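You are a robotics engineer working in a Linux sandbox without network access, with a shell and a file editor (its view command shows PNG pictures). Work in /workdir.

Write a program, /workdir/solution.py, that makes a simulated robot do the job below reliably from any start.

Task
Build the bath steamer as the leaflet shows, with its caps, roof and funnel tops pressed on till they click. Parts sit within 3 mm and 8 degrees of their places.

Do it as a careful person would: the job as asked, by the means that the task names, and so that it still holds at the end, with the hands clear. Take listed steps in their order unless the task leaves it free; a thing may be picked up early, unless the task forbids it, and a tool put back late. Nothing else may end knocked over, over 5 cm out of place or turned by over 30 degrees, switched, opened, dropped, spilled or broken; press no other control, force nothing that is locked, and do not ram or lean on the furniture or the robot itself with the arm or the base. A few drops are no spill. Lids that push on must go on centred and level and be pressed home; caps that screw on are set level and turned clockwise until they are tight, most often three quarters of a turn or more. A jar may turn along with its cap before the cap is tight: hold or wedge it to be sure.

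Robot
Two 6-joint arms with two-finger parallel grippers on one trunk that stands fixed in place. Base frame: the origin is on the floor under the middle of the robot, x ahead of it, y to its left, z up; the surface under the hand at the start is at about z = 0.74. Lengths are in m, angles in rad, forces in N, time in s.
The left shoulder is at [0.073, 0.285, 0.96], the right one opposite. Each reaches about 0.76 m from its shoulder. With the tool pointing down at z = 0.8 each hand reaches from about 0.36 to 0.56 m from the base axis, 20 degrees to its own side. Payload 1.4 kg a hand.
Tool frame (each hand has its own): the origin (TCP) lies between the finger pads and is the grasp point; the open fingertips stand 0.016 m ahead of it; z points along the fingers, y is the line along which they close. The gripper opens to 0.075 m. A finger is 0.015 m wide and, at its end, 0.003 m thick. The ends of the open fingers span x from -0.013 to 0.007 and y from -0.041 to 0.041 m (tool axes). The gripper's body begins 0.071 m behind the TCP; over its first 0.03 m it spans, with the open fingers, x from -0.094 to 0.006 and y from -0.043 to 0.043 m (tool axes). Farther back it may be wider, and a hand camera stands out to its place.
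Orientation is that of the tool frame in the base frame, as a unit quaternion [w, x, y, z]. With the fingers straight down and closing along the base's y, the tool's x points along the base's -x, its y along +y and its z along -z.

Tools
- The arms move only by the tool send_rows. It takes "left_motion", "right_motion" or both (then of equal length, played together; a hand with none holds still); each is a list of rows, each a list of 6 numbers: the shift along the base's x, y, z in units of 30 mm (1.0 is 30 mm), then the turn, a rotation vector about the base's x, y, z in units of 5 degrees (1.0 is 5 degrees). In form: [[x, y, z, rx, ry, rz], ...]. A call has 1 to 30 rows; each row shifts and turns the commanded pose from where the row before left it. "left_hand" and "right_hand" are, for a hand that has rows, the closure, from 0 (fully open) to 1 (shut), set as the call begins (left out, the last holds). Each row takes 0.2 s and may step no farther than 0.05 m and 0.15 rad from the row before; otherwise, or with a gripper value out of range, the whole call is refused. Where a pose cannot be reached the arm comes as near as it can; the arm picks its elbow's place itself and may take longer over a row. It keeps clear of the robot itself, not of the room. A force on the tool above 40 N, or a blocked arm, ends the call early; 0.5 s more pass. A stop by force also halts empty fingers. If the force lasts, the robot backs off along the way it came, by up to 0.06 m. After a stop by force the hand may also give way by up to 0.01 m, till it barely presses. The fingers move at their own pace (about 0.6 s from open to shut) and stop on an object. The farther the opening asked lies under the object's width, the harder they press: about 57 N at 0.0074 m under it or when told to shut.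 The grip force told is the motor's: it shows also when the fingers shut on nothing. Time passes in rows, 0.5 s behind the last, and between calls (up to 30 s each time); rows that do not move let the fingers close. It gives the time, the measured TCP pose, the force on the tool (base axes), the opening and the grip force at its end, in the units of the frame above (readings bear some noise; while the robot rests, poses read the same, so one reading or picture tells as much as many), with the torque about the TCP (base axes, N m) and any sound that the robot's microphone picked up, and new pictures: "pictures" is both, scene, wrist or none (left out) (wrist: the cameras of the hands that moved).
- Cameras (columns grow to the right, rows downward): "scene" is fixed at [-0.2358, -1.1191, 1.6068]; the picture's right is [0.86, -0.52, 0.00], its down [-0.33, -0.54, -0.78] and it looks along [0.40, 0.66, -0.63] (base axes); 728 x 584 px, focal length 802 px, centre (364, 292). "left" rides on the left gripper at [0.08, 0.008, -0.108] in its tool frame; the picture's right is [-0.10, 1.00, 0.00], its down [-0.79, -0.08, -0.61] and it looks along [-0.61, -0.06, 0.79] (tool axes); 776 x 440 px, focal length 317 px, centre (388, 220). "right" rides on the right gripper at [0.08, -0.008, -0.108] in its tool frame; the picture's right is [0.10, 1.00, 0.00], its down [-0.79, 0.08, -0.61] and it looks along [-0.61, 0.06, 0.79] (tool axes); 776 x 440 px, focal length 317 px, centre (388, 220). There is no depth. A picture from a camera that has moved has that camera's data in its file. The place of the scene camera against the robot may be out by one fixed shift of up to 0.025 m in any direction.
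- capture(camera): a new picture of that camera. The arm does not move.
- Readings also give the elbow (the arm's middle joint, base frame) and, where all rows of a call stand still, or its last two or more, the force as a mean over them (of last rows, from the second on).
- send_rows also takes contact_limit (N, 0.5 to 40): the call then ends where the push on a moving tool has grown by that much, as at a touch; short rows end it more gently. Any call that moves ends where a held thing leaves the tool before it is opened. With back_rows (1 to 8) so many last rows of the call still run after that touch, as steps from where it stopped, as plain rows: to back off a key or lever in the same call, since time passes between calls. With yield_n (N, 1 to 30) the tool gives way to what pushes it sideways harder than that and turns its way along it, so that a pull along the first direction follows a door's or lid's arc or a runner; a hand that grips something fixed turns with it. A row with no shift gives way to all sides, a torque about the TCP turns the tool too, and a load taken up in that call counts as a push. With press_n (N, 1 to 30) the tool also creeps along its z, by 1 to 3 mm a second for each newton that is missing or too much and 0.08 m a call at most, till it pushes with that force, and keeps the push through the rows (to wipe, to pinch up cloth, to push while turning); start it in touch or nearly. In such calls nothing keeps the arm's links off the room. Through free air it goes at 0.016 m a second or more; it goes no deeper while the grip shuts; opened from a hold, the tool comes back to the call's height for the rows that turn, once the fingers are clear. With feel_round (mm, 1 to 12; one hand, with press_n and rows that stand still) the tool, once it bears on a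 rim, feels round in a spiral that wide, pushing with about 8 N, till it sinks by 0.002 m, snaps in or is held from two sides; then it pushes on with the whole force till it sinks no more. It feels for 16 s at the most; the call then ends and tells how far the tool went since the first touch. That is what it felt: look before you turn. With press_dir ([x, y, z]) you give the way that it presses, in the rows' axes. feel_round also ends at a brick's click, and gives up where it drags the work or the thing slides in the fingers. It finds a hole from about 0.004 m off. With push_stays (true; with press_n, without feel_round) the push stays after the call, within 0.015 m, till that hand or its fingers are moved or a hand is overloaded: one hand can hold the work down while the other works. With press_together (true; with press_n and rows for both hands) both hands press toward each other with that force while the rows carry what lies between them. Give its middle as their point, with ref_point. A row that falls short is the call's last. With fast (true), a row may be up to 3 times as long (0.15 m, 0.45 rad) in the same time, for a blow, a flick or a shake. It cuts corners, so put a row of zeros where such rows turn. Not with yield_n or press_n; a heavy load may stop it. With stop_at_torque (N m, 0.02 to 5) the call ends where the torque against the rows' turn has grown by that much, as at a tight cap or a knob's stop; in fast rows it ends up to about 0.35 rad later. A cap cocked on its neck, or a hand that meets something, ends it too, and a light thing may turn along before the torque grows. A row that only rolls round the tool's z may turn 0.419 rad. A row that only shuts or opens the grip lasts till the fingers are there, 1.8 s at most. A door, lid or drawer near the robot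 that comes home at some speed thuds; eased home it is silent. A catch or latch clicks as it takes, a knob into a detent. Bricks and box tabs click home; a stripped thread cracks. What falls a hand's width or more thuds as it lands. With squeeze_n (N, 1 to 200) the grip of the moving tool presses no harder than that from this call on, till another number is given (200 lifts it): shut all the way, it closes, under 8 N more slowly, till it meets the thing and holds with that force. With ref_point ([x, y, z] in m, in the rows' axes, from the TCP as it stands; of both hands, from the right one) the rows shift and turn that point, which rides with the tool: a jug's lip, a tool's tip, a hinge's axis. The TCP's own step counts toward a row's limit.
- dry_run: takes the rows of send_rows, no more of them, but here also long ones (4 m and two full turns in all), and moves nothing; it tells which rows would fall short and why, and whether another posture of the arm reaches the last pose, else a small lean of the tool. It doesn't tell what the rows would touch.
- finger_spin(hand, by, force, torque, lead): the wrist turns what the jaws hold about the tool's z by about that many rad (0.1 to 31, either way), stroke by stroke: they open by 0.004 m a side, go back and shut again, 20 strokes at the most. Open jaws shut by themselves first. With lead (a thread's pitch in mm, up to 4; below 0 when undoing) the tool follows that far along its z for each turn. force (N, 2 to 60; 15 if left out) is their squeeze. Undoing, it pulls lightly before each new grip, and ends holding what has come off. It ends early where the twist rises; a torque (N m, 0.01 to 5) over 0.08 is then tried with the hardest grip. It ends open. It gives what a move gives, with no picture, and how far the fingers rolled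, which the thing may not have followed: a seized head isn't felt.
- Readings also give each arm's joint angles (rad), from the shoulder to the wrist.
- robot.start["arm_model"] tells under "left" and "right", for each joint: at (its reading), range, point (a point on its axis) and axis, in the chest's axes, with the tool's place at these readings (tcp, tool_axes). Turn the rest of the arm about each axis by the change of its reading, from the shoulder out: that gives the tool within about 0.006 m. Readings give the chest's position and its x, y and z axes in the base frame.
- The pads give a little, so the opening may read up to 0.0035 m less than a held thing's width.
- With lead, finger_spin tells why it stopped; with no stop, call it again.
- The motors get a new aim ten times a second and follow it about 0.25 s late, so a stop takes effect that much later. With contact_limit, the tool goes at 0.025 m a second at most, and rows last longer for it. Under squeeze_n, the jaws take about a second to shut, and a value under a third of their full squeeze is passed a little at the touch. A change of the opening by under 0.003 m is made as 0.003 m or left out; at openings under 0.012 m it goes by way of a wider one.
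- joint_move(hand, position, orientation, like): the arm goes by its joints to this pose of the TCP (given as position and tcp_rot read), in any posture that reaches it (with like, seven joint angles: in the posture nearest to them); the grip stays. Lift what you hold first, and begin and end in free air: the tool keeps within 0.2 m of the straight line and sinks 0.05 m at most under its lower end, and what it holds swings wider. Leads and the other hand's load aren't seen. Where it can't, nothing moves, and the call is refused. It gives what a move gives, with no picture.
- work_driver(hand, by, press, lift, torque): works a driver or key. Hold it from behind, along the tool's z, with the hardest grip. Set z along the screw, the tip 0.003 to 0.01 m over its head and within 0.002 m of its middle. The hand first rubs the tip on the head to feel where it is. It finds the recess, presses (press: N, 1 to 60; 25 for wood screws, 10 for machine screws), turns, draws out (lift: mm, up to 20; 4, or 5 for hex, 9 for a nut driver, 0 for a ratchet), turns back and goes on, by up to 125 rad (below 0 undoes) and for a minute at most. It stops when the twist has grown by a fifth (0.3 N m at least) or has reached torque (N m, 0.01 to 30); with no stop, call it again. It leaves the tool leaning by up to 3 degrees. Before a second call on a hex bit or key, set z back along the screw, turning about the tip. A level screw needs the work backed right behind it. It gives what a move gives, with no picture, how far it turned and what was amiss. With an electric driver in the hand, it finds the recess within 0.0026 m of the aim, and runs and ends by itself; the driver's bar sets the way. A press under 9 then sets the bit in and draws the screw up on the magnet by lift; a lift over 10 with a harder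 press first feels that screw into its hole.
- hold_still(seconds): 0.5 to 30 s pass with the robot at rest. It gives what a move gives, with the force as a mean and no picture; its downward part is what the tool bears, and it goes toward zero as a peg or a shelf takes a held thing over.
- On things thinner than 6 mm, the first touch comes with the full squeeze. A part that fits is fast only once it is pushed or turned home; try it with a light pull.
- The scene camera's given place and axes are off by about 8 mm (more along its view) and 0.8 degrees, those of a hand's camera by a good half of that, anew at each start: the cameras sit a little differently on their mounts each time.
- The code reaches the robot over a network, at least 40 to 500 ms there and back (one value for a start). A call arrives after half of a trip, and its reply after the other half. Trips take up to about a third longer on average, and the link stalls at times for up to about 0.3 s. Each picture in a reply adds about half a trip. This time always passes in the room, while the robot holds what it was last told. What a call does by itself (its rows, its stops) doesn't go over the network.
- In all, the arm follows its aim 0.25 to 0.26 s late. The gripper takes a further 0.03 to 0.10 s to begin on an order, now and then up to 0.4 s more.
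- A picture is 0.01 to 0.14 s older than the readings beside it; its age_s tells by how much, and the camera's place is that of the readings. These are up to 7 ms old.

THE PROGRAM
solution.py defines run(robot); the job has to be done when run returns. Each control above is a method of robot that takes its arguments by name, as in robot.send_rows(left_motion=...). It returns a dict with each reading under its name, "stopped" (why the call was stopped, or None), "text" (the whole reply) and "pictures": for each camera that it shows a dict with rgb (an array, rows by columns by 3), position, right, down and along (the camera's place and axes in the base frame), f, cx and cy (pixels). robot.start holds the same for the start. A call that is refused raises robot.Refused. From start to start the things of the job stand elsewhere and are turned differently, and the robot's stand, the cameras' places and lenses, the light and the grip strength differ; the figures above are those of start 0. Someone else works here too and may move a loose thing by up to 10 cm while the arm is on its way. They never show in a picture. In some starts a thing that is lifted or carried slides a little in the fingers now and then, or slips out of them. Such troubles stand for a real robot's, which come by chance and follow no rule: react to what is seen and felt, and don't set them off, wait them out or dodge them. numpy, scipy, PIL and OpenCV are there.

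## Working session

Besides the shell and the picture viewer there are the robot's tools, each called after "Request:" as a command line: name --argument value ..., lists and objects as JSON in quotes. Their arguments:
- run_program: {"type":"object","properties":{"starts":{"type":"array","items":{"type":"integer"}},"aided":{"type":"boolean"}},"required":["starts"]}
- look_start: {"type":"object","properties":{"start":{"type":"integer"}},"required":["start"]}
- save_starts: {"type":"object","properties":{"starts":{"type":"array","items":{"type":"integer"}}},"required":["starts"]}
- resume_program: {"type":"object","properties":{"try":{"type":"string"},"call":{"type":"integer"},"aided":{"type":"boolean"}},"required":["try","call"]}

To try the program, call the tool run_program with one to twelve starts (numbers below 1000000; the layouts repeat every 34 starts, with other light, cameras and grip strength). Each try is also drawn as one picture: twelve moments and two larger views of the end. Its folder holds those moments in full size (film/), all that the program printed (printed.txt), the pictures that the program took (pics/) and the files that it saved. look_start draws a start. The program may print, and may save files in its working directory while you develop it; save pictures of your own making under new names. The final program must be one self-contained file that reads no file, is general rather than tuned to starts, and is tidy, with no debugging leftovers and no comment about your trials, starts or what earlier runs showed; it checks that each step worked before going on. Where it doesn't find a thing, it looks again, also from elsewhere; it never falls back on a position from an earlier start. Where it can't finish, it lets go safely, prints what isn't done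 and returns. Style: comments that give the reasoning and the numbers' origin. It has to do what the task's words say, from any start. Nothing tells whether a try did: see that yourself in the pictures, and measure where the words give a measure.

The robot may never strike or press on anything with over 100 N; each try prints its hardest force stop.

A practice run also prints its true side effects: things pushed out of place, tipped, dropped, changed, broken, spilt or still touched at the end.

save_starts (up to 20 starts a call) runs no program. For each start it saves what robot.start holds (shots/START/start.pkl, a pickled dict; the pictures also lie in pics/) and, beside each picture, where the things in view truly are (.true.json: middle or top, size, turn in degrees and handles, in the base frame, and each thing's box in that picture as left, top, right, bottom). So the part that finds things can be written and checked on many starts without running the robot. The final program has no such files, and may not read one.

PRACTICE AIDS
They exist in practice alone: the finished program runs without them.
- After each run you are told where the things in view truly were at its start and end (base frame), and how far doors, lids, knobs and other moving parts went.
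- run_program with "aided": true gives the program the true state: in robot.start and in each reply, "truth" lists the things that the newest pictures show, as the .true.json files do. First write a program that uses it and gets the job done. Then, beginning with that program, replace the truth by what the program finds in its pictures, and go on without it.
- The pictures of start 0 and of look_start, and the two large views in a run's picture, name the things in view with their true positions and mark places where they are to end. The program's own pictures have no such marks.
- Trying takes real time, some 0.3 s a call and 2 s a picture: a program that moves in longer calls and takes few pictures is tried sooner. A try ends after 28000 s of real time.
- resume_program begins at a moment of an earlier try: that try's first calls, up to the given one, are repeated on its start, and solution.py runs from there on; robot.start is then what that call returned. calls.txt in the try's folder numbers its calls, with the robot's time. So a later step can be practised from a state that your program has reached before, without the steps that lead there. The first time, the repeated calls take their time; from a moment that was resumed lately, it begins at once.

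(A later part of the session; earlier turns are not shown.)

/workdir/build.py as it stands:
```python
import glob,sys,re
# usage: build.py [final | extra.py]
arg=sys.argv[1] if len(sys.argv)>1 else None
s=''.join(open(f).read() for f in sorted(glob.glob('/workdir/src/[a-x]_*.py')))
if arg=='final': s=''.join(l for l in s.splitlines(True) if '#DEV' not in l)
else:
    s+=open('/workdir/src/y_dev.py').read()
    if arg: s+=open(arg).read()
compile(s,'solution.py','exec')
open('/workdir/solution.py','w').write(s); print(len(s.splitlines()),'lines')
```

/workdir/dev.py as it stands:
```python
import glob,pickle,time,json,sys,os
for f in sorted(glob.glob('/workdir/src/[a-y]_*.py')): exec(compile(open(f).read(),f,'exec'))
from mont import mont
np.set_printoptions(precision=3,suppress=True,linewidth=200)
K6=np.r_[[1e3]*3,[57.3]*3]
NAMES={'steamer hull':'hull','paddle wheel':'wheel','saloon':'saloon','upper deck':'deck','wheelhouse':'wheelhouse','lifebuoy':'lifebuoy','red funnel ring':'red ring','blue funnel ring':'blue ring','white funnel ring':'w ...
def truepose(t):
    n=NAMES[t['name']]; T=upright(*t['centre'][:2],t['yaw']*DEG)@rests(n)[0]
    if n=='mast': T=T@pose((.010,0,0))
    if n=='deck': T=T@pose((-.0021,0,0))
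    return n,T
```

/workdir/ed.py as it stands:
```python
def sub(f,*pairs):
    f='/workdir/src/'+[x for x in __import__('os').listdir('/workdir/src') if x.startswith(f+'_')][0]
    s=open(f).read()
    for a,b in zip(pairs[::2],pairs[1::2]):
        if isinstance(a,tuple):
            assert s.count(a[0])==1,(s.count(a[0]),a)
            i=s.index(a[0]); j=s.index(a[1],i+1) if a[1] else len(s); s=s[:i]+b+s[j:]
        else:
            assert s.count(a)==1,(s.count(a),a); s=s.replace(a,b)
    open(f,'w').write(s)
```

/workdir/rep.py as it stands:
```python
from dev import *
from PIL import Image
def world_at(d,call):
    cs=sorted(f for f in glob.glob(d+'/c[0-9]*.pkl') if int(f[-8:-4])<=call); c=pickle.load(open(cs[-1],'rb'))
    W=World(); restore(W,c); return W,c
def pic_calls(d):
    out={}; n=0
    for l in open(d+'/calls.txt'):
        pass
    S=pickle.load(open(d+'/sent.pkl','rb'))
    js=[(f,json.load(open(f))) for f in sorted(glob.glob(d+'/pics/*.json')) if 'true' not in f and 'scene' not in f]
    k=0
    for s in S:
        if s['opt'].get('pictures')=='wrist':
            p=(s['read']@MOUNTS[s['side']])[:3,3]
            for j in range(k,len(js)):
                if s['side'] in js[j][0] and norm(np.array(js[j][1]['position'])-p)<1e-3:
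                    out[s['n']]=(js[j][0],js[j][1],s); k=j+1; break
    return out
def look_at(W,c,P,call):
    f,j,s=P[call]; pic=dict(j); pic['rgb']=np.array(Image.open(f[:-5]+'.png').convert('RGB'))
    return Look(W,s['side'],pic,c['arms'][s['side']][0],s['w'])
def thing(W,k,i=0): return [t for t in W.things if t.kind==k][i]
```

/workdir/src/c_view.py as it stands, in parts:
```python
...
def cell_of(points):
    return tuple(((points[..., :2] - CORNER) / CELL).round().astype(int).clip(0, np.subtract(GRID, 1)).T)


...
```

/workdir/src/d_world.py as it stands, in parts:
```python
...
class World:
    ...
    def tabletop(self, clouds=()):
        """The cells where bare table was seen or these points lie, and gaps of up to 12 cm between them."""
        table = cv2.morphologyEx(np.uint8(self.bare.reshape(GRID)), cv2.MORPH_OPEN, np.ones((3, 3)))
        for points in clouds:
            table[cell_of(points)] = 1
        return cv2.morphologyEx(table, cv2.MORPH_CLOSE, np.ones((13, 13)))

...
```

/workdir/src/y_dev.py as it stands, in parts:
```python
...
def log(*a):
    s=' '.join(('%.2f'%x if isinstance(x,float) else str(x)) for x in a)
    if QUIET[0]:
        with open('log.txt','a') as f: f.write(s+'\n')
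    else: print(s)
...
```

```bash
cd /workdir && cat > /tmp/e3.py <<'E'
from ed import sub
sub('d','''            own *= cv2.dilate(tabletop, np.ones((5, 5)))[cell_of(spots)].T
            tries = []
''','''            tries, allowed = [], tabletop[cell_of(spots)].T
''','np.unravel_index((good - bad).argmax()','np.unravel_index((good * allowed - bad).argmax()')
E
PYTHONPATH=/workdir python3 /tmp/e3.py; python3 t38.py 024_start24:saloon 024_start28:saloon > /tmp/a.txt &  python3 t38.py 024_start22:mast 027_start69:hull; wait; cat /tmp/a.txt
```

```text
024_start22:mast [ 0.587 -0.287  0.76 ] [('found', mast, np.float64(0.6979841299716105), array([ 586.107, -299.095,  740.   ]), np.float64(1.0))]
0 ['0.70 0.50 d20', '0.70 0.51 d20']
4 []
5 ['0.73 0.57 d20', '0.73 0.57 d20']
7 ['0.73 0.67 d19', '0.73 0.66 d19']
8 ['0.73 0.72 d19', '0.73 0.72 d19']
9 ['0.62 0.11 d359', '0.62 0.15 d360']
10 ['0.77 0.62 d19', '0.77 0.62 d19']
11 ['0.78 0.71 d19', '0.78 0.71 d19']
12 ['0.67 0.70 d20', '0.67 0.69 d20']
13 ['0.57 0.08 d533', '0.57 0.07 d531']
027_start69:hull [ 0.399 -0.069  0.76 ] [('found', hull, np.float64(0.851661237918404), array([400.668, -43.14 , 740.   ]), np.float64(1.0))]
0 ['0.97 0.85 d5', '0.86 0.18 d18', '0.88 0.85 d5', '0.81 0.19 d24']
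2 ['0.85 0.84 d5', '0.76 0.34 d4']
3 ['0.84 0.75 d4', '0.82 0.34 d7']
4 ['0.62 0.36 d49', '0.62 0.18 d78', '0.83 0.95 d5', '0.78 0.21 d39']
10 ['0.88 0.95 d5', '0.82 0.24 d24', '0.84 0.95 d5', '0.77 0.24 d27']
11 ['0.97 0.92 d5', '0.84 0.28 d13', '0.87 0.92 d5', '0.80 0.27 d19']
12 []
13 ['0.84 0.91 d5', '0.83 0.19 d39']
14 ['0.56 0.66 d5', '0.56 0.36 d12']
15 ['0.96 0.80 d5', '0.84 0.16 d24', '0.86 0.80 d5', '0.80 0.14 d28']
16 ['0.94 0.82 d4', '0.85 0.27 d14', '0.86 0.82 d4', '0.81 0.42 d8']
18 ['0.65 0.32 d33', '0.65 0.47 d6']
024_start24:saloon [0.634 0.043 0.76 ] [('found', saloon, np.float64(0.864359597854387), array([631.302,  50.861, 740.   ]), np.float64(1.0))]
2 ['0.74 0.81 d2', '0.74 0.80 d2']
9 ['0.76 0.36 d412', '0.76 0.36 d412']
10 ['0.70 0.91 d2', '0.70 0.91 d2']
11 ['0.65 0.07 d199', '0.65 0.05 d197']
15 ['0.65 0.79 d2', '0.65 0.79 d2']
16 ['0.60 0.79 d3', '0.60 0.80 d3']
18 ['0.76 0.81 d2', '0.76 0.82 d2']
19 ['0.80 0.74 d2', '0.80 0.74 d2']
20 ['0.78 0.86 d2', '0.78 0.87 d2']
024_start28:saloon [0.469 0.39  0.76 ] [('found', saloon, np.float64(0.8061445384212679), array([617.834,  43.888, 740.   ]), np.float64(0.9999999999999999)), ('found', saloon, np.float64(0.9135953320493664), array([618.618,  36.645, 740.   ]), np.float64(1.0)), ('found', saloon, np.float64(0.7930080877867477), array([642.894,  60.813, 740.   ]), np.float64(0.9999999999999999)), ('found', saloon, np.float64(0.7977903819106876), array([625.379,  31.245, 740.   ]), np.float64(1.0)), ('found', saloon, np.float64(0.8155537391495146), array([645.626,  27.978, 740.   ]), np.float64(1.0)), ('found', saloon, np.float64(0.7424107217682773), array([629.966,  55.765, 740.   ]), np.float64(0.9999999999999999))]
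2 ['0.74 0.83 d7', '0.74 0.83 d7']
3 ['0.65 0.76 d7', '0.65 0.76 d7']
14 ['0.95 0.82 d6', '0.95 0.82 d7', '0.83 0.82 d6', '0.83 0.82 d7']
16 ['0.75 0.94 d7', '0.75 0.94 d7']
```

```bash
cd /workdir && export OMP_NUM_THREADS=1 OPENBLAS_NUM_THREADS=1; python3 t34.py runs/027_start* > /tmp/a.txt 2>&1 & python3 t34.py runs/024_start{18,19,20,22,24,25,27,28,30,31} runs/026_start{34,35} > /tmp/b.txt 2>&1; wait; cat /tmp/a.txt /tmp/b.txt | grep -v "missing \[\] off \[\] few \[\[\], \[\]\]"; python3 build.py
```

```text
027_start57 32s missing [mast] off [] few [[], [(mast, 2)]]
027_start68 31s missing [captain] off [] few [[(captain, 2)], [(captain, 2)]]
2147 lines
```

Request:
run_program --starts '[41,57,66,73,74,77,78,79,80,81,82,83]'

```text
start 41: the program ran to its end; ended at 1097 s after 538 calls; force stops 0; side effects: none; picture: runs/032_start41/film.png
truly, at the start (base frame, m): steamer hull middle [0.493, -0.157, 0.806], turned -92.0 degrees; paddle wheel middle [0.485, 0.069, 0.766], turned -65.0 degrees; saloon middle [0.59, 0.139, 0.755], turned -91.0 degrees; upper deck middle [0.381, 0.149, 0.753], turned -95.0 degrees; wheelhouse middle [0.312, -0.204, 0.757], turned 6.0 degrees; lifebuoy middle [0.396, -0.13, 0.745], turned 47.0 degrees; red funnel ring middle [0.335, -0.477, 0.748], turned -47.0 degrees; blue funnel ring middle [0.398, -0.206, 0.748], turned 127.0 degrees; white funnel ring middle [0.515, -0.395, 0.748], turned 53.0 degrees; white funnel ring middle [0.683, -0.145, 0.748], turned -45.0 degrees; blue funnel ring middle [0.636, -0.417, 0.748], turned 66.0 degrees; red funnel ring middle [0.336, -0.289, 0.748], turned -36.0 degrees; toy captain middle [0.588, -0.168, 0.763], turned 151.0 degrees; toy sailor middle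 [0.43, -0.447, 0.763], turned -16.0 degrees; mast middle [0.562, -0.596, 0.788], turned 25.0 degrees; bearing cap middle [0.65, 0.058, 0.746], turned 14.0 degrees
truly, at the end (base frame, m): steamer hull middle [0.492, -0.153, 0.806], turned -96.0 degrees; paddle wheel middle [0.508, -0.003, 0.78], turned -96.0 degrees; saloon middle [0.496, -0.126, 0.791], turned -96.0 degrees; upper deck middle [0.495, -0.128, 0.819], turned -97.0 degrees; wheelhouse middle [0.488, -0.191, 0.832], turned 57.0 degrees; lifebuoy middle [0.503, -0.061, 0.82], turned 28.0 degrees; red funnel ring middle [0.492, -0.15, 0.855], turned 62.0 degrees; blue funnel ring middle [0.493, -0.15, 0.823], turned -139.0 degrees; white funnel ring middle [0.498, -0.1, 0.839], turned -162.0 degrees; white funnel ring middle [0.493, -0.15, 0.839], turned -63.0 degrees; blue funnel ring middle [0.498, -0.1, 0.855], turned 78.0 degrees; red funnel ring middle [0.498, -0.1, 0.823], turned 121.0 degrees; toy captain middle [0.46, -0.242, 0.799], turned 36.0 degrees; toy sailor middle [0.506, -0.247, 0.799], turned 123.0 degrees; mast middle [0.479, -0.275, 0.824], turned -95.0 degrees; bearing cap middle [0.471, 0.001, 0.792], turned 14.0 degrees

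start 57: the program ran to its end; ended at 1256 s after 641 calls; force stops 0; side effects: none; picture: runs/032_start57/film.png
truly, at the start (base frame, m): steamer hull middle [0.614, -0.051, 0.806], turned -69.0 degrees; paddle wheel middle [0.555, 0.263, 0.766], turned -162.0 degrees; saloon middle [0.655, 0.225, 0.755], turned -89.0 degrees; upper deck middle [0.438, 0.297, 0.753], turned -81.0 degrees; wheelhouse middle [0.38, 0.117, 0.757], turned -122.0 degrees; lifebuoy middle [0.453, -0.332, 0.745], turned 34.0 degrees; red funnel ring middle [0.467, -0.041, 0.748], turned -165.0 degrees; blue funnel ring middle [0.484, -0.263, 0.748], turned -93.0 degrees; white funnel ring middle [0.556, -0.38, 0.748], turned 141.0 degrees; white funnel ring middle [0.371, -0.095, 0.748], turned 46.0 degrees; blue funnel ring middle [0.527, -0.558, 0.748], turned 102.0 degrees; red funnel ring middle [0.537, -0.447, 0.748], turned -131.0 degrees; toy captain middle [0.436, -0.27, 0.763], turned 48.0 degrees; toy sailor middle [0.666, -0.299, 0.763], turned -153.0 degrees; mast middle [0.765, -0.331, 0.788], turned -104.0 degrees; bearing cap middle [0.712, 0.339, 0.746], turned -56.0 degrees
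truly, at the end (base frame, m): steamer hull middle [0.473, -0.105, 0.806], turned -76.0 degrees; paddle wheel middle [0.437, 0.042, 0.78], turned 105.0 degrees; saloon middle [0.467, -0.078, 0.791], turned -75.0 degrees; upper deck middle [0.467, -0.08, 0.819], turned -74.0 degrees; wheelhouse middle [0.485, -0.141, 0.832], turned 168.0 degrees; lifebuoy middle [0.448, -0.016, 0.82], turned 112.0 degrees; red funnel ring middle [0.46, -0.053, 0.823], turned 150.0 degrees; blue funnel ring middle [0.473, -0.102, 0.823], turned 2.0 degrees; white funnel ring middle [0.473, -0.102, 0.839], turned -124.0 degrees; white funnel ring middle [0.461, -0.054, 0.839], turned 138.0 degrees; blue funnel ring middle [0.46, -0.054, 0.855], turned -127.0 degrees; red funnel ring middle [0.473, -0.101, 0.855], turned -14.0 degrees; toy captain middle [0.475, -0.199, 0.799], turned 112.0 degrees; toy sailor middle [0.519, -0.188, 0.799], turned -112.0 degrees; mast middle [0.505, -0.224, 0.824], turned -74.0 degrees; bearing cap middle [0.399, 0.032, 0.792], turned -13.0 degrees

start 66: the program ran to its end; ended at 1029 s after 511 calls; force stops 0; side effects: none; picture: runs/032_start66/film.png
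truly, at the start (base frame, m): steamer hull middle [0.453, -0.208, 0.806], turned -90.0 degrees; paddle wheel middle [0.454, 0.069, 0.766], turned -116.0 degrees; saloon middle [0.682, 0.153, 0.755], turned -150.0 degrees; upper deck middle [0.3, -0.034, 0.753], turned 128.0 degrees; wheelhouse middle [0.563, -0.124, 0.757], turned 68.0 degrees; lifebuoy middle [0.542, -0.274, 0.745], turned -8.0 degrees; red funnel ring middle [0.325, -0.56, 0.748], turned 83.0 degrees; blue funnel ring middle [0.402, -0.608, 0.748], turned 112.0 degrees; white funnel ring middle [0.342, -0.386, 0.748], turned -28.0 degrees; white funnel ring middle [0.455, -0.652, 0.748], turned -49.0 degrees; blue funnel ring middle [0.549, -0.362, 0.748], turned 32.0 degrees; red funnel ring middle [0.278, -0.418, 0.748], turned 78.0 degrees; toy captain middle [0.389, -0.468, 0.763], turned 161.0 degrees; toy sailor middle [0.321, -0.33, 0.763], turned 114.0 degrees; mast middle [0.477, -0.528, 0.788], turned 108.0 degrees; bearing cap middle [0.603, 0.008, 0.746], turned 12.0 degrees
truly, at the end (base frame, m): steamer hull middle [0.453, -0.21, 0.806], turned -93.0 degrees; paddle wheel middle [0.46, -0.06, 0.78], turned -93.0 degrees; saloon middle [0.455, -0.183, 0.791], turned 87.0 degrees; upper deck middle [0.455, -0.185, 0.819], turned -93.0 degrees; wheelhouse middle [0.451, -0.248, 0.832], turned 175.0 degrees; lifebuoy middle [0.459, -0.118, 0.82], turned 40.0 degrees; red funnel ring middle [0.453, -0.207, 0.855], turned 40.0 degrees; blue funnel ring middle [0.456, -0.157, 0.855], turned -136.0 degrees; white funnel ring middle [0.456, -0.157, 0.839], turned -23.0 degrees; white funnel ring middle [0.453, -0.207, 0.839], turned -90.0 degrees; blue funnel ring middle [0.453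, -0.207, 0.823], turned 163.0 degrees; red funnel ring middle [0.456, -0.157, 0.823], turned -89.0 degrees; toy captain middle [0.426, -0.301, 0.799], turned 78.0 degrees; toy sailor middle [0.472, -0.303, 0.799], turned -121.0 degrees; mast middle [0.447, -0.332, 0.824], turned -92.0 degrees; bearing cap middle [0.422, -0.058, 0.792], turned 38.0 degrees

start 73: the program ran to its end; ended at 1199 s after 629 calls; force stops 0; side effects: none; picture: runs/032_start73/film.png
truly, at the start (base frame, m): steamer hull middle [0.473, -0.176, 0.806], turned 163.0 degrees; paddle wheel middle [0.424, 0.216, 0.766], turned -37.0 degrees; saloon middle [0.654, 0.167, 0.755], turned -107.0 degrees; upper deck middle [0.381, 0.043, 0.753], turned -69.0 degrees; wheelhouse middle [0.259, -0.172, 0.757], turned 102.0 degrees; lifebuoy middle [0.269, -0.428, 0.745], turned -9.0 degrees; red funnel ring middle [0.525, -0.41, 0.748], turned 89.0 degrees; blue funnel ring middle [0.536, -0.691, 0.748], turned 133.0 degrees; white funnel ring middle [0.315, -0.633, 0.748], turned 57.0 degrees; white funnel ring middle [0.629, -0.304, 0.748], turned 121.0 degrees; blue funnel ring middle [0.45, -0.443, 0.748], turned -3.0 degrees; red funnel ring middle [0.379, -0.68, 0.748], turned 125.0 degrees; toy captain middle [0.582, -0.528, 0.763], turned 168.0 degrees; toy sailor middle [0.269, -0.017, 0.763], turned 156.0 degrees; mast middle [0.47, -0.403, 0.788], turned 175.0 degrees; bearing cap middle [0.554, -0.042, 0.746], turned -3.0 degrees
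truly, at the end (base frame, m): steamer hull middle [0.446, -0.181, 0.806], turned 151.0 degrees; paddle wheel middle [0.577, -0.254, 0.78], turned -29.0 degrees; saloon middle [0.47, -0.195, 0.791], turned -29.0 degrees; upper deck middle [0.468, -0.193, 0.819], turned 151.0 degrees; wheelhouse middle [0.413, -0.163, 0.832], turned -33.0 degrees; lifebuoy middle [0.527, -0.226, 0.82], turned -60.0 degrees; red funnel ring middle [0.448, -0.183, 0.855], turned -172.0 degrees; blue funnel ring middle [0.492, -0.206, 0.855], turned 113.0 degrees; white funnel ring middle [0.493, -0.207, 0.839], turned 48.0 degrees; white funnel ring middle [0.449, -0.183, 0.839], turned 128.0 degrees; blue funnel ring middle [0.449, -0.183, 0.823], turned 166.0 degrees; red funnel ring middle [0.493, -0.207, 0.823], turned -102.0 degrees; toy captain middle [0.376, -0.117, 0.799], turned 159.0 degrees; toy sailor middle [0.354, -0.157, 0.799], turned 86.0 degrees; mast middle [0.337, -0.122, 0.824], turned 152.0 degrees; bearing cap middle [0.596, -0.221, 0.792], turned 3.0 degrees

start 74: the program ran to its end; ended at 1196 s after 538 calls; force stops 0; side effects: none; picture: runs/032_start74/film.png
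truly, at the start (base frame, m): steamer hull middle [0.478, -0.057, 0.806], turned -87.0 degrees; paddle wheel middle [0.571, 0.211, 0.766], turned -124.0 degrees; saloon middle [0.6, 0.361, 0.755], turned -179.0 degrees; upper deck middle [0.363, 0.347, 0.753], turned -69.0 degrees; wheelhouse middle [0.37, 0.124, 0.757], turned -117.0 degrees; lifebuoy middle [0.641, 0.064, 0.745], turned -20.0 degrees; red funnel ring middle [0.623, -0.023, 0.748], turned 41.0 degrees; blue funnel ring middle [0.584, -0.333, 0.748], turned -95.0 degrees; white funnel ring middle [0.507, -0.377, 0.748], turned 24.0 degrees; white funnel ring middle [0.329, -0.379, 0.748], turned 96.0 degrees; blue funnel ring middle [0.666, -0.17, 0.748], turned 174.0 degrees; red funnel ring middle [0.555, -0.489, 0.748], turned 34.0 degrees; toy captain middle [0.342, -0.019, 0.763], turned 103.0 degrees; toy sailor middle [0.376, -0.413, 0.763], turned -121.0 degrees; mast middle [0.586, -0.118, 0.788], turned -175.0 degrees; bearing cap middle [0.346, 0.021, 0.746], turned 178.0 degrees
truly, at the end (base frame, m): steamer hull middle [0.483, -0.054, 0.806], turned -87.0 degrees; paddle wheel middle [0.475, 0.097, 0.78], turned 93.0 degrees; saloon middle [0.482, -0.026, 0.791], turned 93.0 degrees; upper deck middle [0.481, -0.029, 0.819], turned -87.0 degrees; wheelhouse middle [0.485, -0.092, 0.832], turned -70.0 degrees; lifebuoy middle [0.479, 0.037, 0.82], turned -73.0 degrees; red funnel ring middle [0.482, -0.05, 0.855], turned 125.0 degrees; blue funnel ring middle [0.482, -0.05, 0.823], turned -67.0 degrees; white funnel ring middle [0.482, -0.05, 0.839], turned -39.0 degrees; white funnel ring middle [0.48, -0.001, 0.839], turned -144.0 degrees; blue funnel ring middle [0.48,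 -0.001, 0.855], turned 156.0 degrees; red funnel ring middle [0.48, 0.0, 0.823], turned 179.0 degrees; toy captain middle [0.465, -0.147, 0.799], turned 137.0 degrees; toy sailor middle [0.511, -0.144, 0.799], turned -67.0 degrees; mast middle [0.49, -0.177, 0.824], turned -87.0 degrees; bearing cap middle [0.438, 0.095, 0.792], turned -86.0 degrees

start 77: the program ran to its end; ended at 1166 s after 539 calls; force stops 0; side effects: none; picture: runs/032_start77/film.png
truly, at the start (base frame, m): steamer hull middle [0.397, -0.253, 0.806], turned -91.0 degrees; paddle wheel middle [0.296, 0.057, 0.766], turned -176.0 degrees; saloon middle [0.492, 0.062, 0.755], turned -43.0 degrees; upper deck middle [0.331, 0.244, 0.753], turned -76.0 degrees; wheelhouse middle [0.249, -0.399, 0.757], turned -35.0 degrees; lifebuoy middle [0.311, -0.205, 0.745], turned -89.0 degrees; red funnel ring middle [0.399, -0.564, 0.748], turned -178.0 degrees; blue funnel ring middle [0.317, -0.535, 0.748], turned 161.0 degrees; white funnel ring middle [0.209, -0.54, 0.748], turned -137.0 degrees; white funnel ring middle [0.405, -0.517, 0.748], turned 69.0 degrees; blue funnel ring middle [0.507, -0.196, 0.748], turned -68.0 degrees; red funnel ring middle [0.57, -0.465, 0.748], turned -118.0 degrees; toy captain middle [0.22, -0.643, 0.763], turned 83.0 degrees; toy sailor middle [0.292, -0.153, 0.763], turned 106.0 degrees; mast middle [0.323, -0.464, 0.788], turned 77.0 degrees; bearing cap middle [0.225, 0.132, 0.746], turned 45.0 degrees
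truly, at the end (base frame, m): steamer hull middle [0.403, -0.253, 0.806], turned -90.0 degrees; paddle wheel middle [0.403, -0.102, 0.78], turned -90.0 degrees; saloon middle [0.403, -0.224, 0.791], turned 90.0 degrees; upper deck middle [0.403, -0.227, 0.819], turned -90.0 degrees; wheelhouse middle [0.402, -0.291, 0.832], turned -16.0 degrees; lifebuoy middle [0.403, -0.16, 0.82], turned 97.0 degrees; red funnel ring middle [0.403, -0.199, 0.823], turned 1.0 degrees; blue funnel ring middle [0.403, -0.199, 0.855], turned 0.0 degrees; white funnel ring middle [0.403, -0.199, 0.839], turned -150.0 degrees; white funnel ring middle [0.403, -0.249, 0.839], turned -19.0 degrees; blue funnel ring middle [0.403, -0.249, 0.823], turned 36.0 degrees; red funnel ring middle [0.402, -0.25, 0.855], turned 29.0 degrees; toy captain middle [0.38, -0.345, 0.799], turned 96.0 degrees; toy sailor middle [0.426, -0.345, 0.799], turned 5.0 degrees; mast middle [0.403, -0.375, 0.824], turned -91.0 degrees; bearing cap middle [0.365, -0.102, 0.792], turned -50.0 degrees

start 78: the program ran to its end; ended at 1305 s after 663 calls; force stops 0; side effects: none; picture: runs/032_start78/film.png
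truly, at the start (base frame, m): steamer hull middle [0.563, -0.098, 0.806], turned 41.0 degrees; paddle wheel middle [0.481, 0.293, 0.766], turned 137.0 degrees; saloon middle [0.67, 0.223, 0.755], turned -176.0 degrees; upper deck middle [0.436, 0.166, 0.753], turned 178.0 degrees; wheelhouse middle [0.434, 0.091, 0.757], turned -143.0 degrees; lifebuoy middle [0.423, -0.283, 0.745], turned -24.0 degrees; red funnel ring middle [0.367, -0.095, 0.748], turned -71.0 degrees; blue funnel ring middle [0.647, -0.445, 0.748], turned 53.0 degrees; white funnel ring middle [0.679, -0.303, 0.748], turned -126.0 degrees; white funnel ring middle [0.352, -0.188, 0.748], turned -128.0 degrees; blue funnel ring middle [0.351, -0.267, 0.748], turned 26.0 degrees; red funnel ring middle [0.421, -0.426, 0.748], turned -29.0 degrees; toy captain middle [0.332, 0.083, 0.763], turned -21.0 degrees; toy sailor middle [0.496, -0.545, 0.763], turned 55.0 degrees; mast middle [0.389, -0.354, 0.788], turned 50.0 degrees; bearing cap middle [0.393, 0.237, 0.746], turned -162.0 degrees
truly, at the end (base frame, m): steamer hull middle [0.447, -0.004, 0.806], turned 71.0 degrees; paddle wheel middle [0.399, -0.147, 0.78], turned -109.0 degrees; saloon middle [0.438, -0.03, 0.791], turned -109.0 degrees; upper deck middle [0.44, -0.027, 0.819], turned 71.0 degrees; wheelhouse middle [0.46, 0.033, 0.832], turned 174.0 degrees; lifebuoy middle [0.419, -0.091, 0.82], turned 6.0 degrees; red funnel ring middle [0.43, -0.054, 0.823], turned -124.0 degrees; blue funnel ring middle [0.43, -0.054, 0.855], turned 94.0 degrees; white funnel ring middle [0.447, -0.007, 0.839], turned -70.0 degrees; white funnel ring middle [0.431, -0.054, 0.839], turned 20.0 degrees; blue funnel ring middle [0.447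, -0.007, 0.823], turned 80.0 degrees; red funnel ring middle [0.446, -0.007, 0.855], turned -48.0 degrees; toy captain middle [0.5, 0.076, 0.799], turned 34.0 degrees; toy sailor middle [0.456, 0.092, 0.799], turned -15.0 degrees; mast middle [0.487, 0.113, 0.824], turned 71.0 degrees; bearing cap middle [0.362, -0.134, 0.792], turned -88.0 degrees

start 79: the program ran to its end; ended at 1054 s after 504 calls; force stops 0; side effects: none; picture: runs/032_start79/film.png
truly, at the start (base frame, m): steamer hull middle [0.403, -0.158, 0.806], turned -90.0 degrees; paddle wheel middle [0.386, 0.251, 0.766], turned 135.0 degrees; saloon middle [0.704, 0.091, 0.755], turned -153.0 degrees; upper deck middle [0.271, 0.108, 0.753], turned -79.0 degrees; wheelhouse middle [0.507, -0.294, 0.757], turned -141.0 degrees; lifebuoy middle [0.526, 0.018, 0.745], turned 109.0 degrees; red funnel ring middle [0.209, -0.089, 0.748], turned 154.0 degrees; blue funnel ring middle [0.216, -0.577, 0.748], turned 169.0 degrees; white funnel ring middle [0.553, -0.089, 0.748], turned -92.0 degrees; white funnel ring middle [0.36, -0.36, 0.748], turned -104.0 degrees; blue funnel ring middle [0.321, -0.074, 0.748], turned -90.0 degrees; red funnel ring middle [0.369, -0.438, 0.748], turned 87.0 degrees; toy captain middle [0.265, -0.133, 0.763], turned 42.0 degrees; toy sailor middle [0.539, -0.199, 0.763], turned -33.0 degrees; mast middle [0.441, -0.449, 0.788], turned 135.0 degrees; bearing cap middle [0.289, 0.248, 0.746], turned 65.0 degrees
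truly, at the end (base frame, m): steamer hull middle [0.404, -0.158, 0.806], turned -90.0 degrees; paddle wheel middle [0.405, -0.007, 0.78], turned 90.0 degrees; saloon middle [0.404, -0.129, 0.791], turned -90.0 degrees; upper deck middle [0.403, -0.133, 0.819], turned -90.0 degrees; wheelhouse middle [0.404, -0.196, 0.832], turned -120.0 degrees; lifebuoy middle [0.403, -0.066, 0.82], turned 0.0 degrees; red funnel ring middle [0.404, -0.154, 0.855], turned -123.0 degrees; white funnel ring middle [0.404, -0.155, 0.839], turned -130.0 degrees; white funnel ring middle [0.403, -0.104, 0.839], turned 166.0 degrees; blue funnel ring middle [0.404, -0.104, 0.855], turned -90.0 degrees; red funnel ring middle [0.404, -0.104, 0.823], turned 168.0 degrees; toy captain middle [0.381, -0.25, 0.799], turned -45.0 degrees; toy sailor middle [0.427, -0.25, 0.799], turned 78.0 degrees; mast middle [0.403, -0.28, 0.824], turned -89.0 degrees; bearing cap middle [0.442, -0.007, 0.792], turned 166.0 degrees; bearing cap middle [0.366, -0.007, 0.792], turned 76.0 degrees

start 80: the program ran to its end; ended at 1065 s after 540 calls; force stops 0; side effects: none; picture: runs/032_start80/film.png
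truly, at the start (base frame, m): steamer hull middle [0.404, -0.191, 0.806], turned -90.0 degrees; paddle wheel middle [0.326, 0.128, 0.766], turned -143.0 degrees; saloon middle [0.369, 0.277, 0.755], turned -2.0 degrees; upper deck middle [0.499, 0.082, 0.753], turned -90.0 degrees; wheelhouse middle [0.526, -0.194, 0.757], turned 141.0 degrees; lifebuoy middle [0.499, -0.095, 0.745], turned -108.0 degrees; red funnel ring middle [0.519, -0.485, 0.748], turned 35.0 degrees; blue funnel ring middle [0.267, -0.601, 0.748], turned 66.0 degrees; white funnel ring middle [0.35, -0.422, 0.748], turned 99.0 degrees; white funnel ring middle [0.291, -0.26, 0.748], turned -74.0 degrees; blue funnel ring middle [0.308, -0.489, 0.748], turned -124.0 degrees; red funnel ring middle [0.418, -0.489, 0.748], turned -161.0 degrees; toy captain middle [0.198, -0.104, 0.763], turned -64.0 degrees; toy sailor middle [0.491, -0.413, 0.763], turned 166.0 degrees; mast middle [0.561, -0.259, 0.788], turned -116.0 degrees; bearing cap middle [0.226, 0.042, 0.746], turned -101.0 degrees
truly, at the end (base frame, m): steamer hull middle [0.403, -0.192, 0.806], turned -92.0 degrees; saloon middle [0.404, -0.165, 0.791], turned -91.0 degrees; upper deck middle [0.404, -0.167, 0.819], turned -91.0 degrees; wheelhouse middle [0.404, -0.23, 0.832], turned -50.0 degrees; red funnel ring middle [0.405, -0.139, 0.823], turned -82.0 degrees; blue funnel ring middle [0.404, -0.189, 0.823], turned -103.0 degrees; white funnel ring middle [0.405, -0.139, 0.839], turned 131.0 degrees; white funnel ring middle [0.404, -0.189, 0.839], turned 147.0 degrees; blue funnel ring middle [0.405, -0.139, 0.855], turned 79.0 degrees; red funnel ring middle [0.404, -0.189, 0.855], turned 163.0 degrees; toy captain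 middle [0.378, -0.284, 0.799], turned 51.0 degrees; toy sailor middle [0.424, -0.285, 0.799], turned -110.0 degrees; mast middle [0.4, -0.316, 0.824], turned -91.0 degrees; wheelhouse roof middle [0.404, -0.23, 0.851], turned -137.0 degrees; funnel top middle [0.405, -0.139, 0.872], turned 175.0 degrees; funnel top middle [0.403, -0.189, 0.872], turned -96.0 degrees

start 81: the program ran to its end; ended at 952 s after 488 calls; force stops 0; side effects: none; picture: runs/032_start81/film.png
truly, at the start (base frame, m): steamer hull middle [0.412, -0.157, 0.806], turned -92.0 degrees; paddle wheel middle [0.435, 0.245, 0.766], turned 78.0 degrees; saloon middle [0.555, 0.068, 0.755], turned 86.0 degrees; upper deck middle [0.345, 0.116, 0.753], turned -159.0 degrees; wheelhouse middle [0.479, 0.072, 0.757], turned -135.0 degrees; lifebuoy middle [0.271, -0.07, 0.745], turned -38.0 degrees; red funnel ring middle [0.424, -0.526, 0.748], turned 50.0 degrees; blue funnel ring middle [0.557, -0.202, 0.748], turned 27.0 degrees; white funnel ring middle [0.294, -0.582, 0.748], turned 80.0 degrees; white funnel ring middle [0.506, -0.363, 0.748], turned 113.0 degrees; blue funnel ring middle [0.274, -0.133, 0.748], turned 31.0 degrees; red funnel ring middle [0.259, -0.433, 0.748], turned 67.0 degrees; toy captain middle [0.332, -0.438, 0.763], turned -127.0 degrees; toy sailor middle [0.231, -0.232, 0.763], turned -107.0 degrees; mast middle [0.588, -0.334, 0.788], turned 57.0 degrees; bearing cap middle [0.479, 0.143, 0.746], turned -63.0 degrees
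truly, at the end (base frame, m): steamer hull middle [0.412, -0.157, 0.806], turned -92.0 degrees; saloon middle [0.414, -0.129, 0.791], turned 88.0 degrees; upper deck middle [0.414, -0.132, 0.819], turned -91.0 degrees; lifebuoy middle [0.415, -0.065, 0.82], turned 24.0 degrees; red funnel ring middle [0.413, -0.154, 0.855], turned 72.0 degrees; blue funnel ring middle [0.414, -0.104, 0.855], turned -68.0 degrees; white funnel ring middle [0.414, -0.104, 0.839], turned 42.0 degrees; white funnel ring middle [0.413, -0.154, 0.839], turned 42.0 degrees; blue funnel ring middle [0.413, -0.154, 0.823], turned 125.0 degrees; toy captain middle [0.385, -0.248, 0.799], turned -65.0 degrees; toy sailor middle [0.431, -0.25, 0.799], turned -8.0 degrees; mast middle [0.407, -0.28, 0.824], turned -91.0 degrees; wheelhouse roof middle [0.413, -0.194, 0.851], turned 153.0 degrees; funnel top middle [0.415, -0.104, 0.872], turned 21.0 degrees; funnel top middle [0.412, -0.154, 0.872], turned 75.0 degrees

start 82: the program ran to its end; ended at 1041 s after 508 calls; force stops 0; side effects: none; picture: runs/032_start82/film.png
truly, at the start (base frame, m): steamer hull middle [0.405, -0.052, 0.806], turned -94.0 degrees; paddle wheel middle [0.371, 0.379, 0.766], turned -33.0 degrees; saloon middle [0.527, 0.191, 0.755], turned 101.0 degrees; upper deck middle [0.323, 0.233, 0.753], turned -150.0 degrees; wheelhouse middle [0.25, -0.21, 0.757], turned -65.0 degrees; lifebuoy middle [0.277, 0.003, 0.745], turned -99.0 degrees; red funnel ring middle [0.464, -0.268, 0.748], turned -9.0 degrees; blue funnel ring middle [0.277, -0.13, 0.748], turned 136.0 degrees; white funnel ring middle [0.465, -0.389, 0.748], turned 42.0 degrees; white funnel ring middle [0.517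, -0.364, 0.748], turned -90.0 degrees; blue funnel ring middle [0.537, -0.083, 0.748], turned -140.0 degrees; red funnel ring middle [0.271, -0.508, 0.748], turned -17.0 degrees; toy captain middle [0.512, -0.225, 0.763], turned -128.0 degrees; toy sailor middle [0.256, -0.376, 0.763], turned -84.0 degrees; mast middle [0.322, -0.365, 0.788], turned 84.0 degrees; bearing cap middle [0.44, 0.285, 0.746], turned 90.0 degrees
truly, at the end (base frame, m): steamer hull middle [0.406, -0.05, 0.806], turned -94.0 degrees; paddle wheel middle [0.419, 0.099, 0.781], turned -94.0 degrees; saloon middle [0.409, -0.022, 0.791], turned 85.0 degrees; upper deck middle [0.408, -0.025, 0.819], turned -95.0 degrees; wheelhouse middle [0.402, -0.09, 0.832], turned -36.0 degrees; lifebuoy middle [0.414, 0.04, 0.82], turned 83.0 degrees; red funnel ring middle [0.406, -0.048, 0.855], turned -46.0 degrees; blue funnel ring middle [0.406, -0.047, 0.823], turned 46.0 degrees; white funnel ring middle [0.406, -0.048, 0.839], turned -35.0 degrees; white funnel ring middle [0.41, 0.002, 0.839], turned 27.0 degrees; blue funnel ring middle [0.41, 0.002, 0.855], turned 129.0 degrees; red funnel ring middle [0.41, 0.003, 0.823], turned 131.0 degrees; toy captain middle [0.376, -0.14, 0.799], turned -85.0 degrees; toy sailor middle [0.422, -0.143, 0.799], turned 36.0 degrees; mast middle [0.396, -0.172, 0.824], turned -93.0 degrees; bearing cap middle [0.38, 0.103, 0.792], turned 156.0 degrees

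start 83: the program ran to its end; ended at 1005 s after 526 calls; force stops 0; side effects: none; picture: runs/032_start83/film.png
truly, at the start (base frame, m): steamer hull middle [0.468, -0.147, 0.806], turned -94.0 degrees; paddle wheel middle [0.5, 0.096, 0.766], turned -93.0 degrees; saloon middle [0.468, 0.247, 0.755], turned 161.0 degrees; upper deck middle [0.267, 0.239, 0.753], turned -87.0 degrees; wheelhouse middle [0.317, -0.04, 0.757], turned 129.0 degrees; lifebuoy middle [0.312, -0.117, 0.745], turned -92.0 degrees; red funnel ring middle [0.332, -0.514, 0.748], turned 51.0 degrees; blue funnel ring middle [0.338, -0.437, 0.748], turned 120.0 degrees; white funnel ring middle [0.334, -0.22, 0.748], turned 87.0 degrees; white funnel ring middle [0.592, -0.449, 0.748], turned 162.0 degrees; blue funnel ring middle [0.584, -0.185, 0.748], turned -99.0 degrees; red funnel ring middle [0.273, -0.197, 0.748], turned -44.0 degrees; toy captain middle [0.464, -0.432, 0.763], turned 81.0 degrees; toy sailor middle [0.466, -0.497, 0.763], turned 65.0 degrees; mast middle [0.377, -0.378, 0.788], turned -145.0 degrees; bearing cap middle [0.305, 0.104, 0.746], turned -11.0 degrees
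truly, at the end (base frame, m): steamer hull middle [0.468, -0.146, 0.806], turned -96.0 degrees; paddle wheel middle [0.483, 0.004, 0.78], turned -96.0 degrees; saloon middle [0.471, -0.118, 0.791], turned -96.0 degrees; upper deck middle [0.47, -0.121, 0.819], turned -95.0 degrees; wheelhouse middle [0.464, -0.184, 0.832], turned -115.0 degrees; lifebuoy middle [0.477, -0.055, 0.82], turned -55.0 degrees; red funnel ring middle [0.468, -0.143, 0.855], turned -114.0 degrees; blue funnel ring middle [0.468, -0.143, 0.823], turned -84.0 degrees; white funnel ring middle [0.473, -0.093, 0.839], turned -169.0 degrees; white funnel ring middle [0.468, -0.143, 0.839], turned 156.0 degrees; blue funnel ring middle [0.473, -0.093, 0.855], turned -82.0 degrees; red funnel ring middle [0.473, -0.093, 0.823], turned 80.0 degrees; toy captain middle [0.436, -0.236, 0.799], turned 116.0 degrees; toy sailor middle [0.482, -0.24, 0.799], turned 19.0 degrees; mast middle [0.456, -0.269, 0.824], turned -95.0 degrees; bearing cap middle [0.52, 0.0, 0.792], turned -65.0 degrees
```

```bash
cd /workdir && cat > lq.sh <<'E'
for d in "$@"; do echo "== $d"; sed -n '/^missing/,$p' $d/log.txt | grep -E "^(missing \[.+\]|TROUBLE|found|lost|CLEAR|FETCH|TOW|poor|  JAM|  ! )|None inf" | grep -v snap | sed 's/  */ /g' | cut -c1-110 | head -${N:-14}; done
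E
chmod +x lq.sh; ./lq.sh runs/028_*
```

```text
== runs/028_*sed: can't read runs/028_*/log.txt: No such file or directory
```

```bash
cd /workdir && ./lq.sh runs/032_* | head -150; wc -l src/*.py
```

```text
== runs/032_start41
TROUBLE 408 the mast isn't where it was
== runs/032_start57
missing [mast]
found mast 0.80 [ 768.6 -352.3 740. ] 1.00
saloon None inf False call 96 
CLEAR None inf
FETCH saloon 2.20
TROUBLE 307 the red ring slipped out of the fingers
found red ring 0.76 [ 567.3 -364.3 740. ] 1.00
TOW roof 11.96 3.02 [28, 28]
== runs/032_start66
 ! off 107 [-0.2 3.8 -5.5 1. 0.4 0.7] [ 2.1 -2.2 -0.5]
== runs/032_start73
TOW wheel 3.22 1.41 [8, 8]
saloon None inf False call 135 
CLEAR None inf
FETCH saloon 2.11
poor route 184 0.00 10
TROUBLE 192 the saloon slipped out of the fingers
found saloon 0.94 [314.8 207.9 740. ] 1.00
poor route 193 0.00 10
== runs/032_start74
lost cap
TROUBLE 45 the cap isn't where it was
found cap 0.87 [409.9 209.3 740. ] 1.00
== runs/032_start77
TROUBLE 124 the saloon slipped out of the fingers
found saloon 0.92 [414.1 50. 740. ] 1.00
== runs/032_start78
lost blue ring
found blue ring 0.78 [ 381.8 -210.7 740. ] 1.00
lost blue ring
TROUBLE 248 the blue ring isn't where it was
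found blue ring 0.89 [ 382.2 -211.4 740. ] 1.00
TOW mast 12.24 4.11 [40, 40]
== runs/032_start79
lost deck
found deck 0.85 [290.7 161.3 740. ] 1.00
lost deck
TROUBLE 124 the deck isn't where it was
found deck 0.84 [291.3 162.5 740. ] 1.00
== runs/032_start80
 ! 75 {'heard': 'thud'}
TROUBLE 75 the cap slipped out of the fingers
found cap 0.81 [270.2 -14.4 751.5] -1.00
lost red ring
TROUBLE 175 the red ring isn't where it was
found red ring 0.75 [ 383.6 -576.3 740. ] 1.00
== runs/032_start81
lost wheelhouse
found wheelhouse 0.83 [402.1 52.7 740. ] 1.00
TROUBLE 379 the mast isn't where it was
== runs/032_start82
== runs/032_start83
poor route 134 1.11 18
poor route 136 0.00 11
   140 src/a_geom.py
   166 src/b_models.py
   254 src/c_view.py
   417 src/d_world.py
   457 src/e_plan.py
   217 src/f_arm.py
   431 src/g_job.py
    65 src/y_dev.py
  2147 total
```

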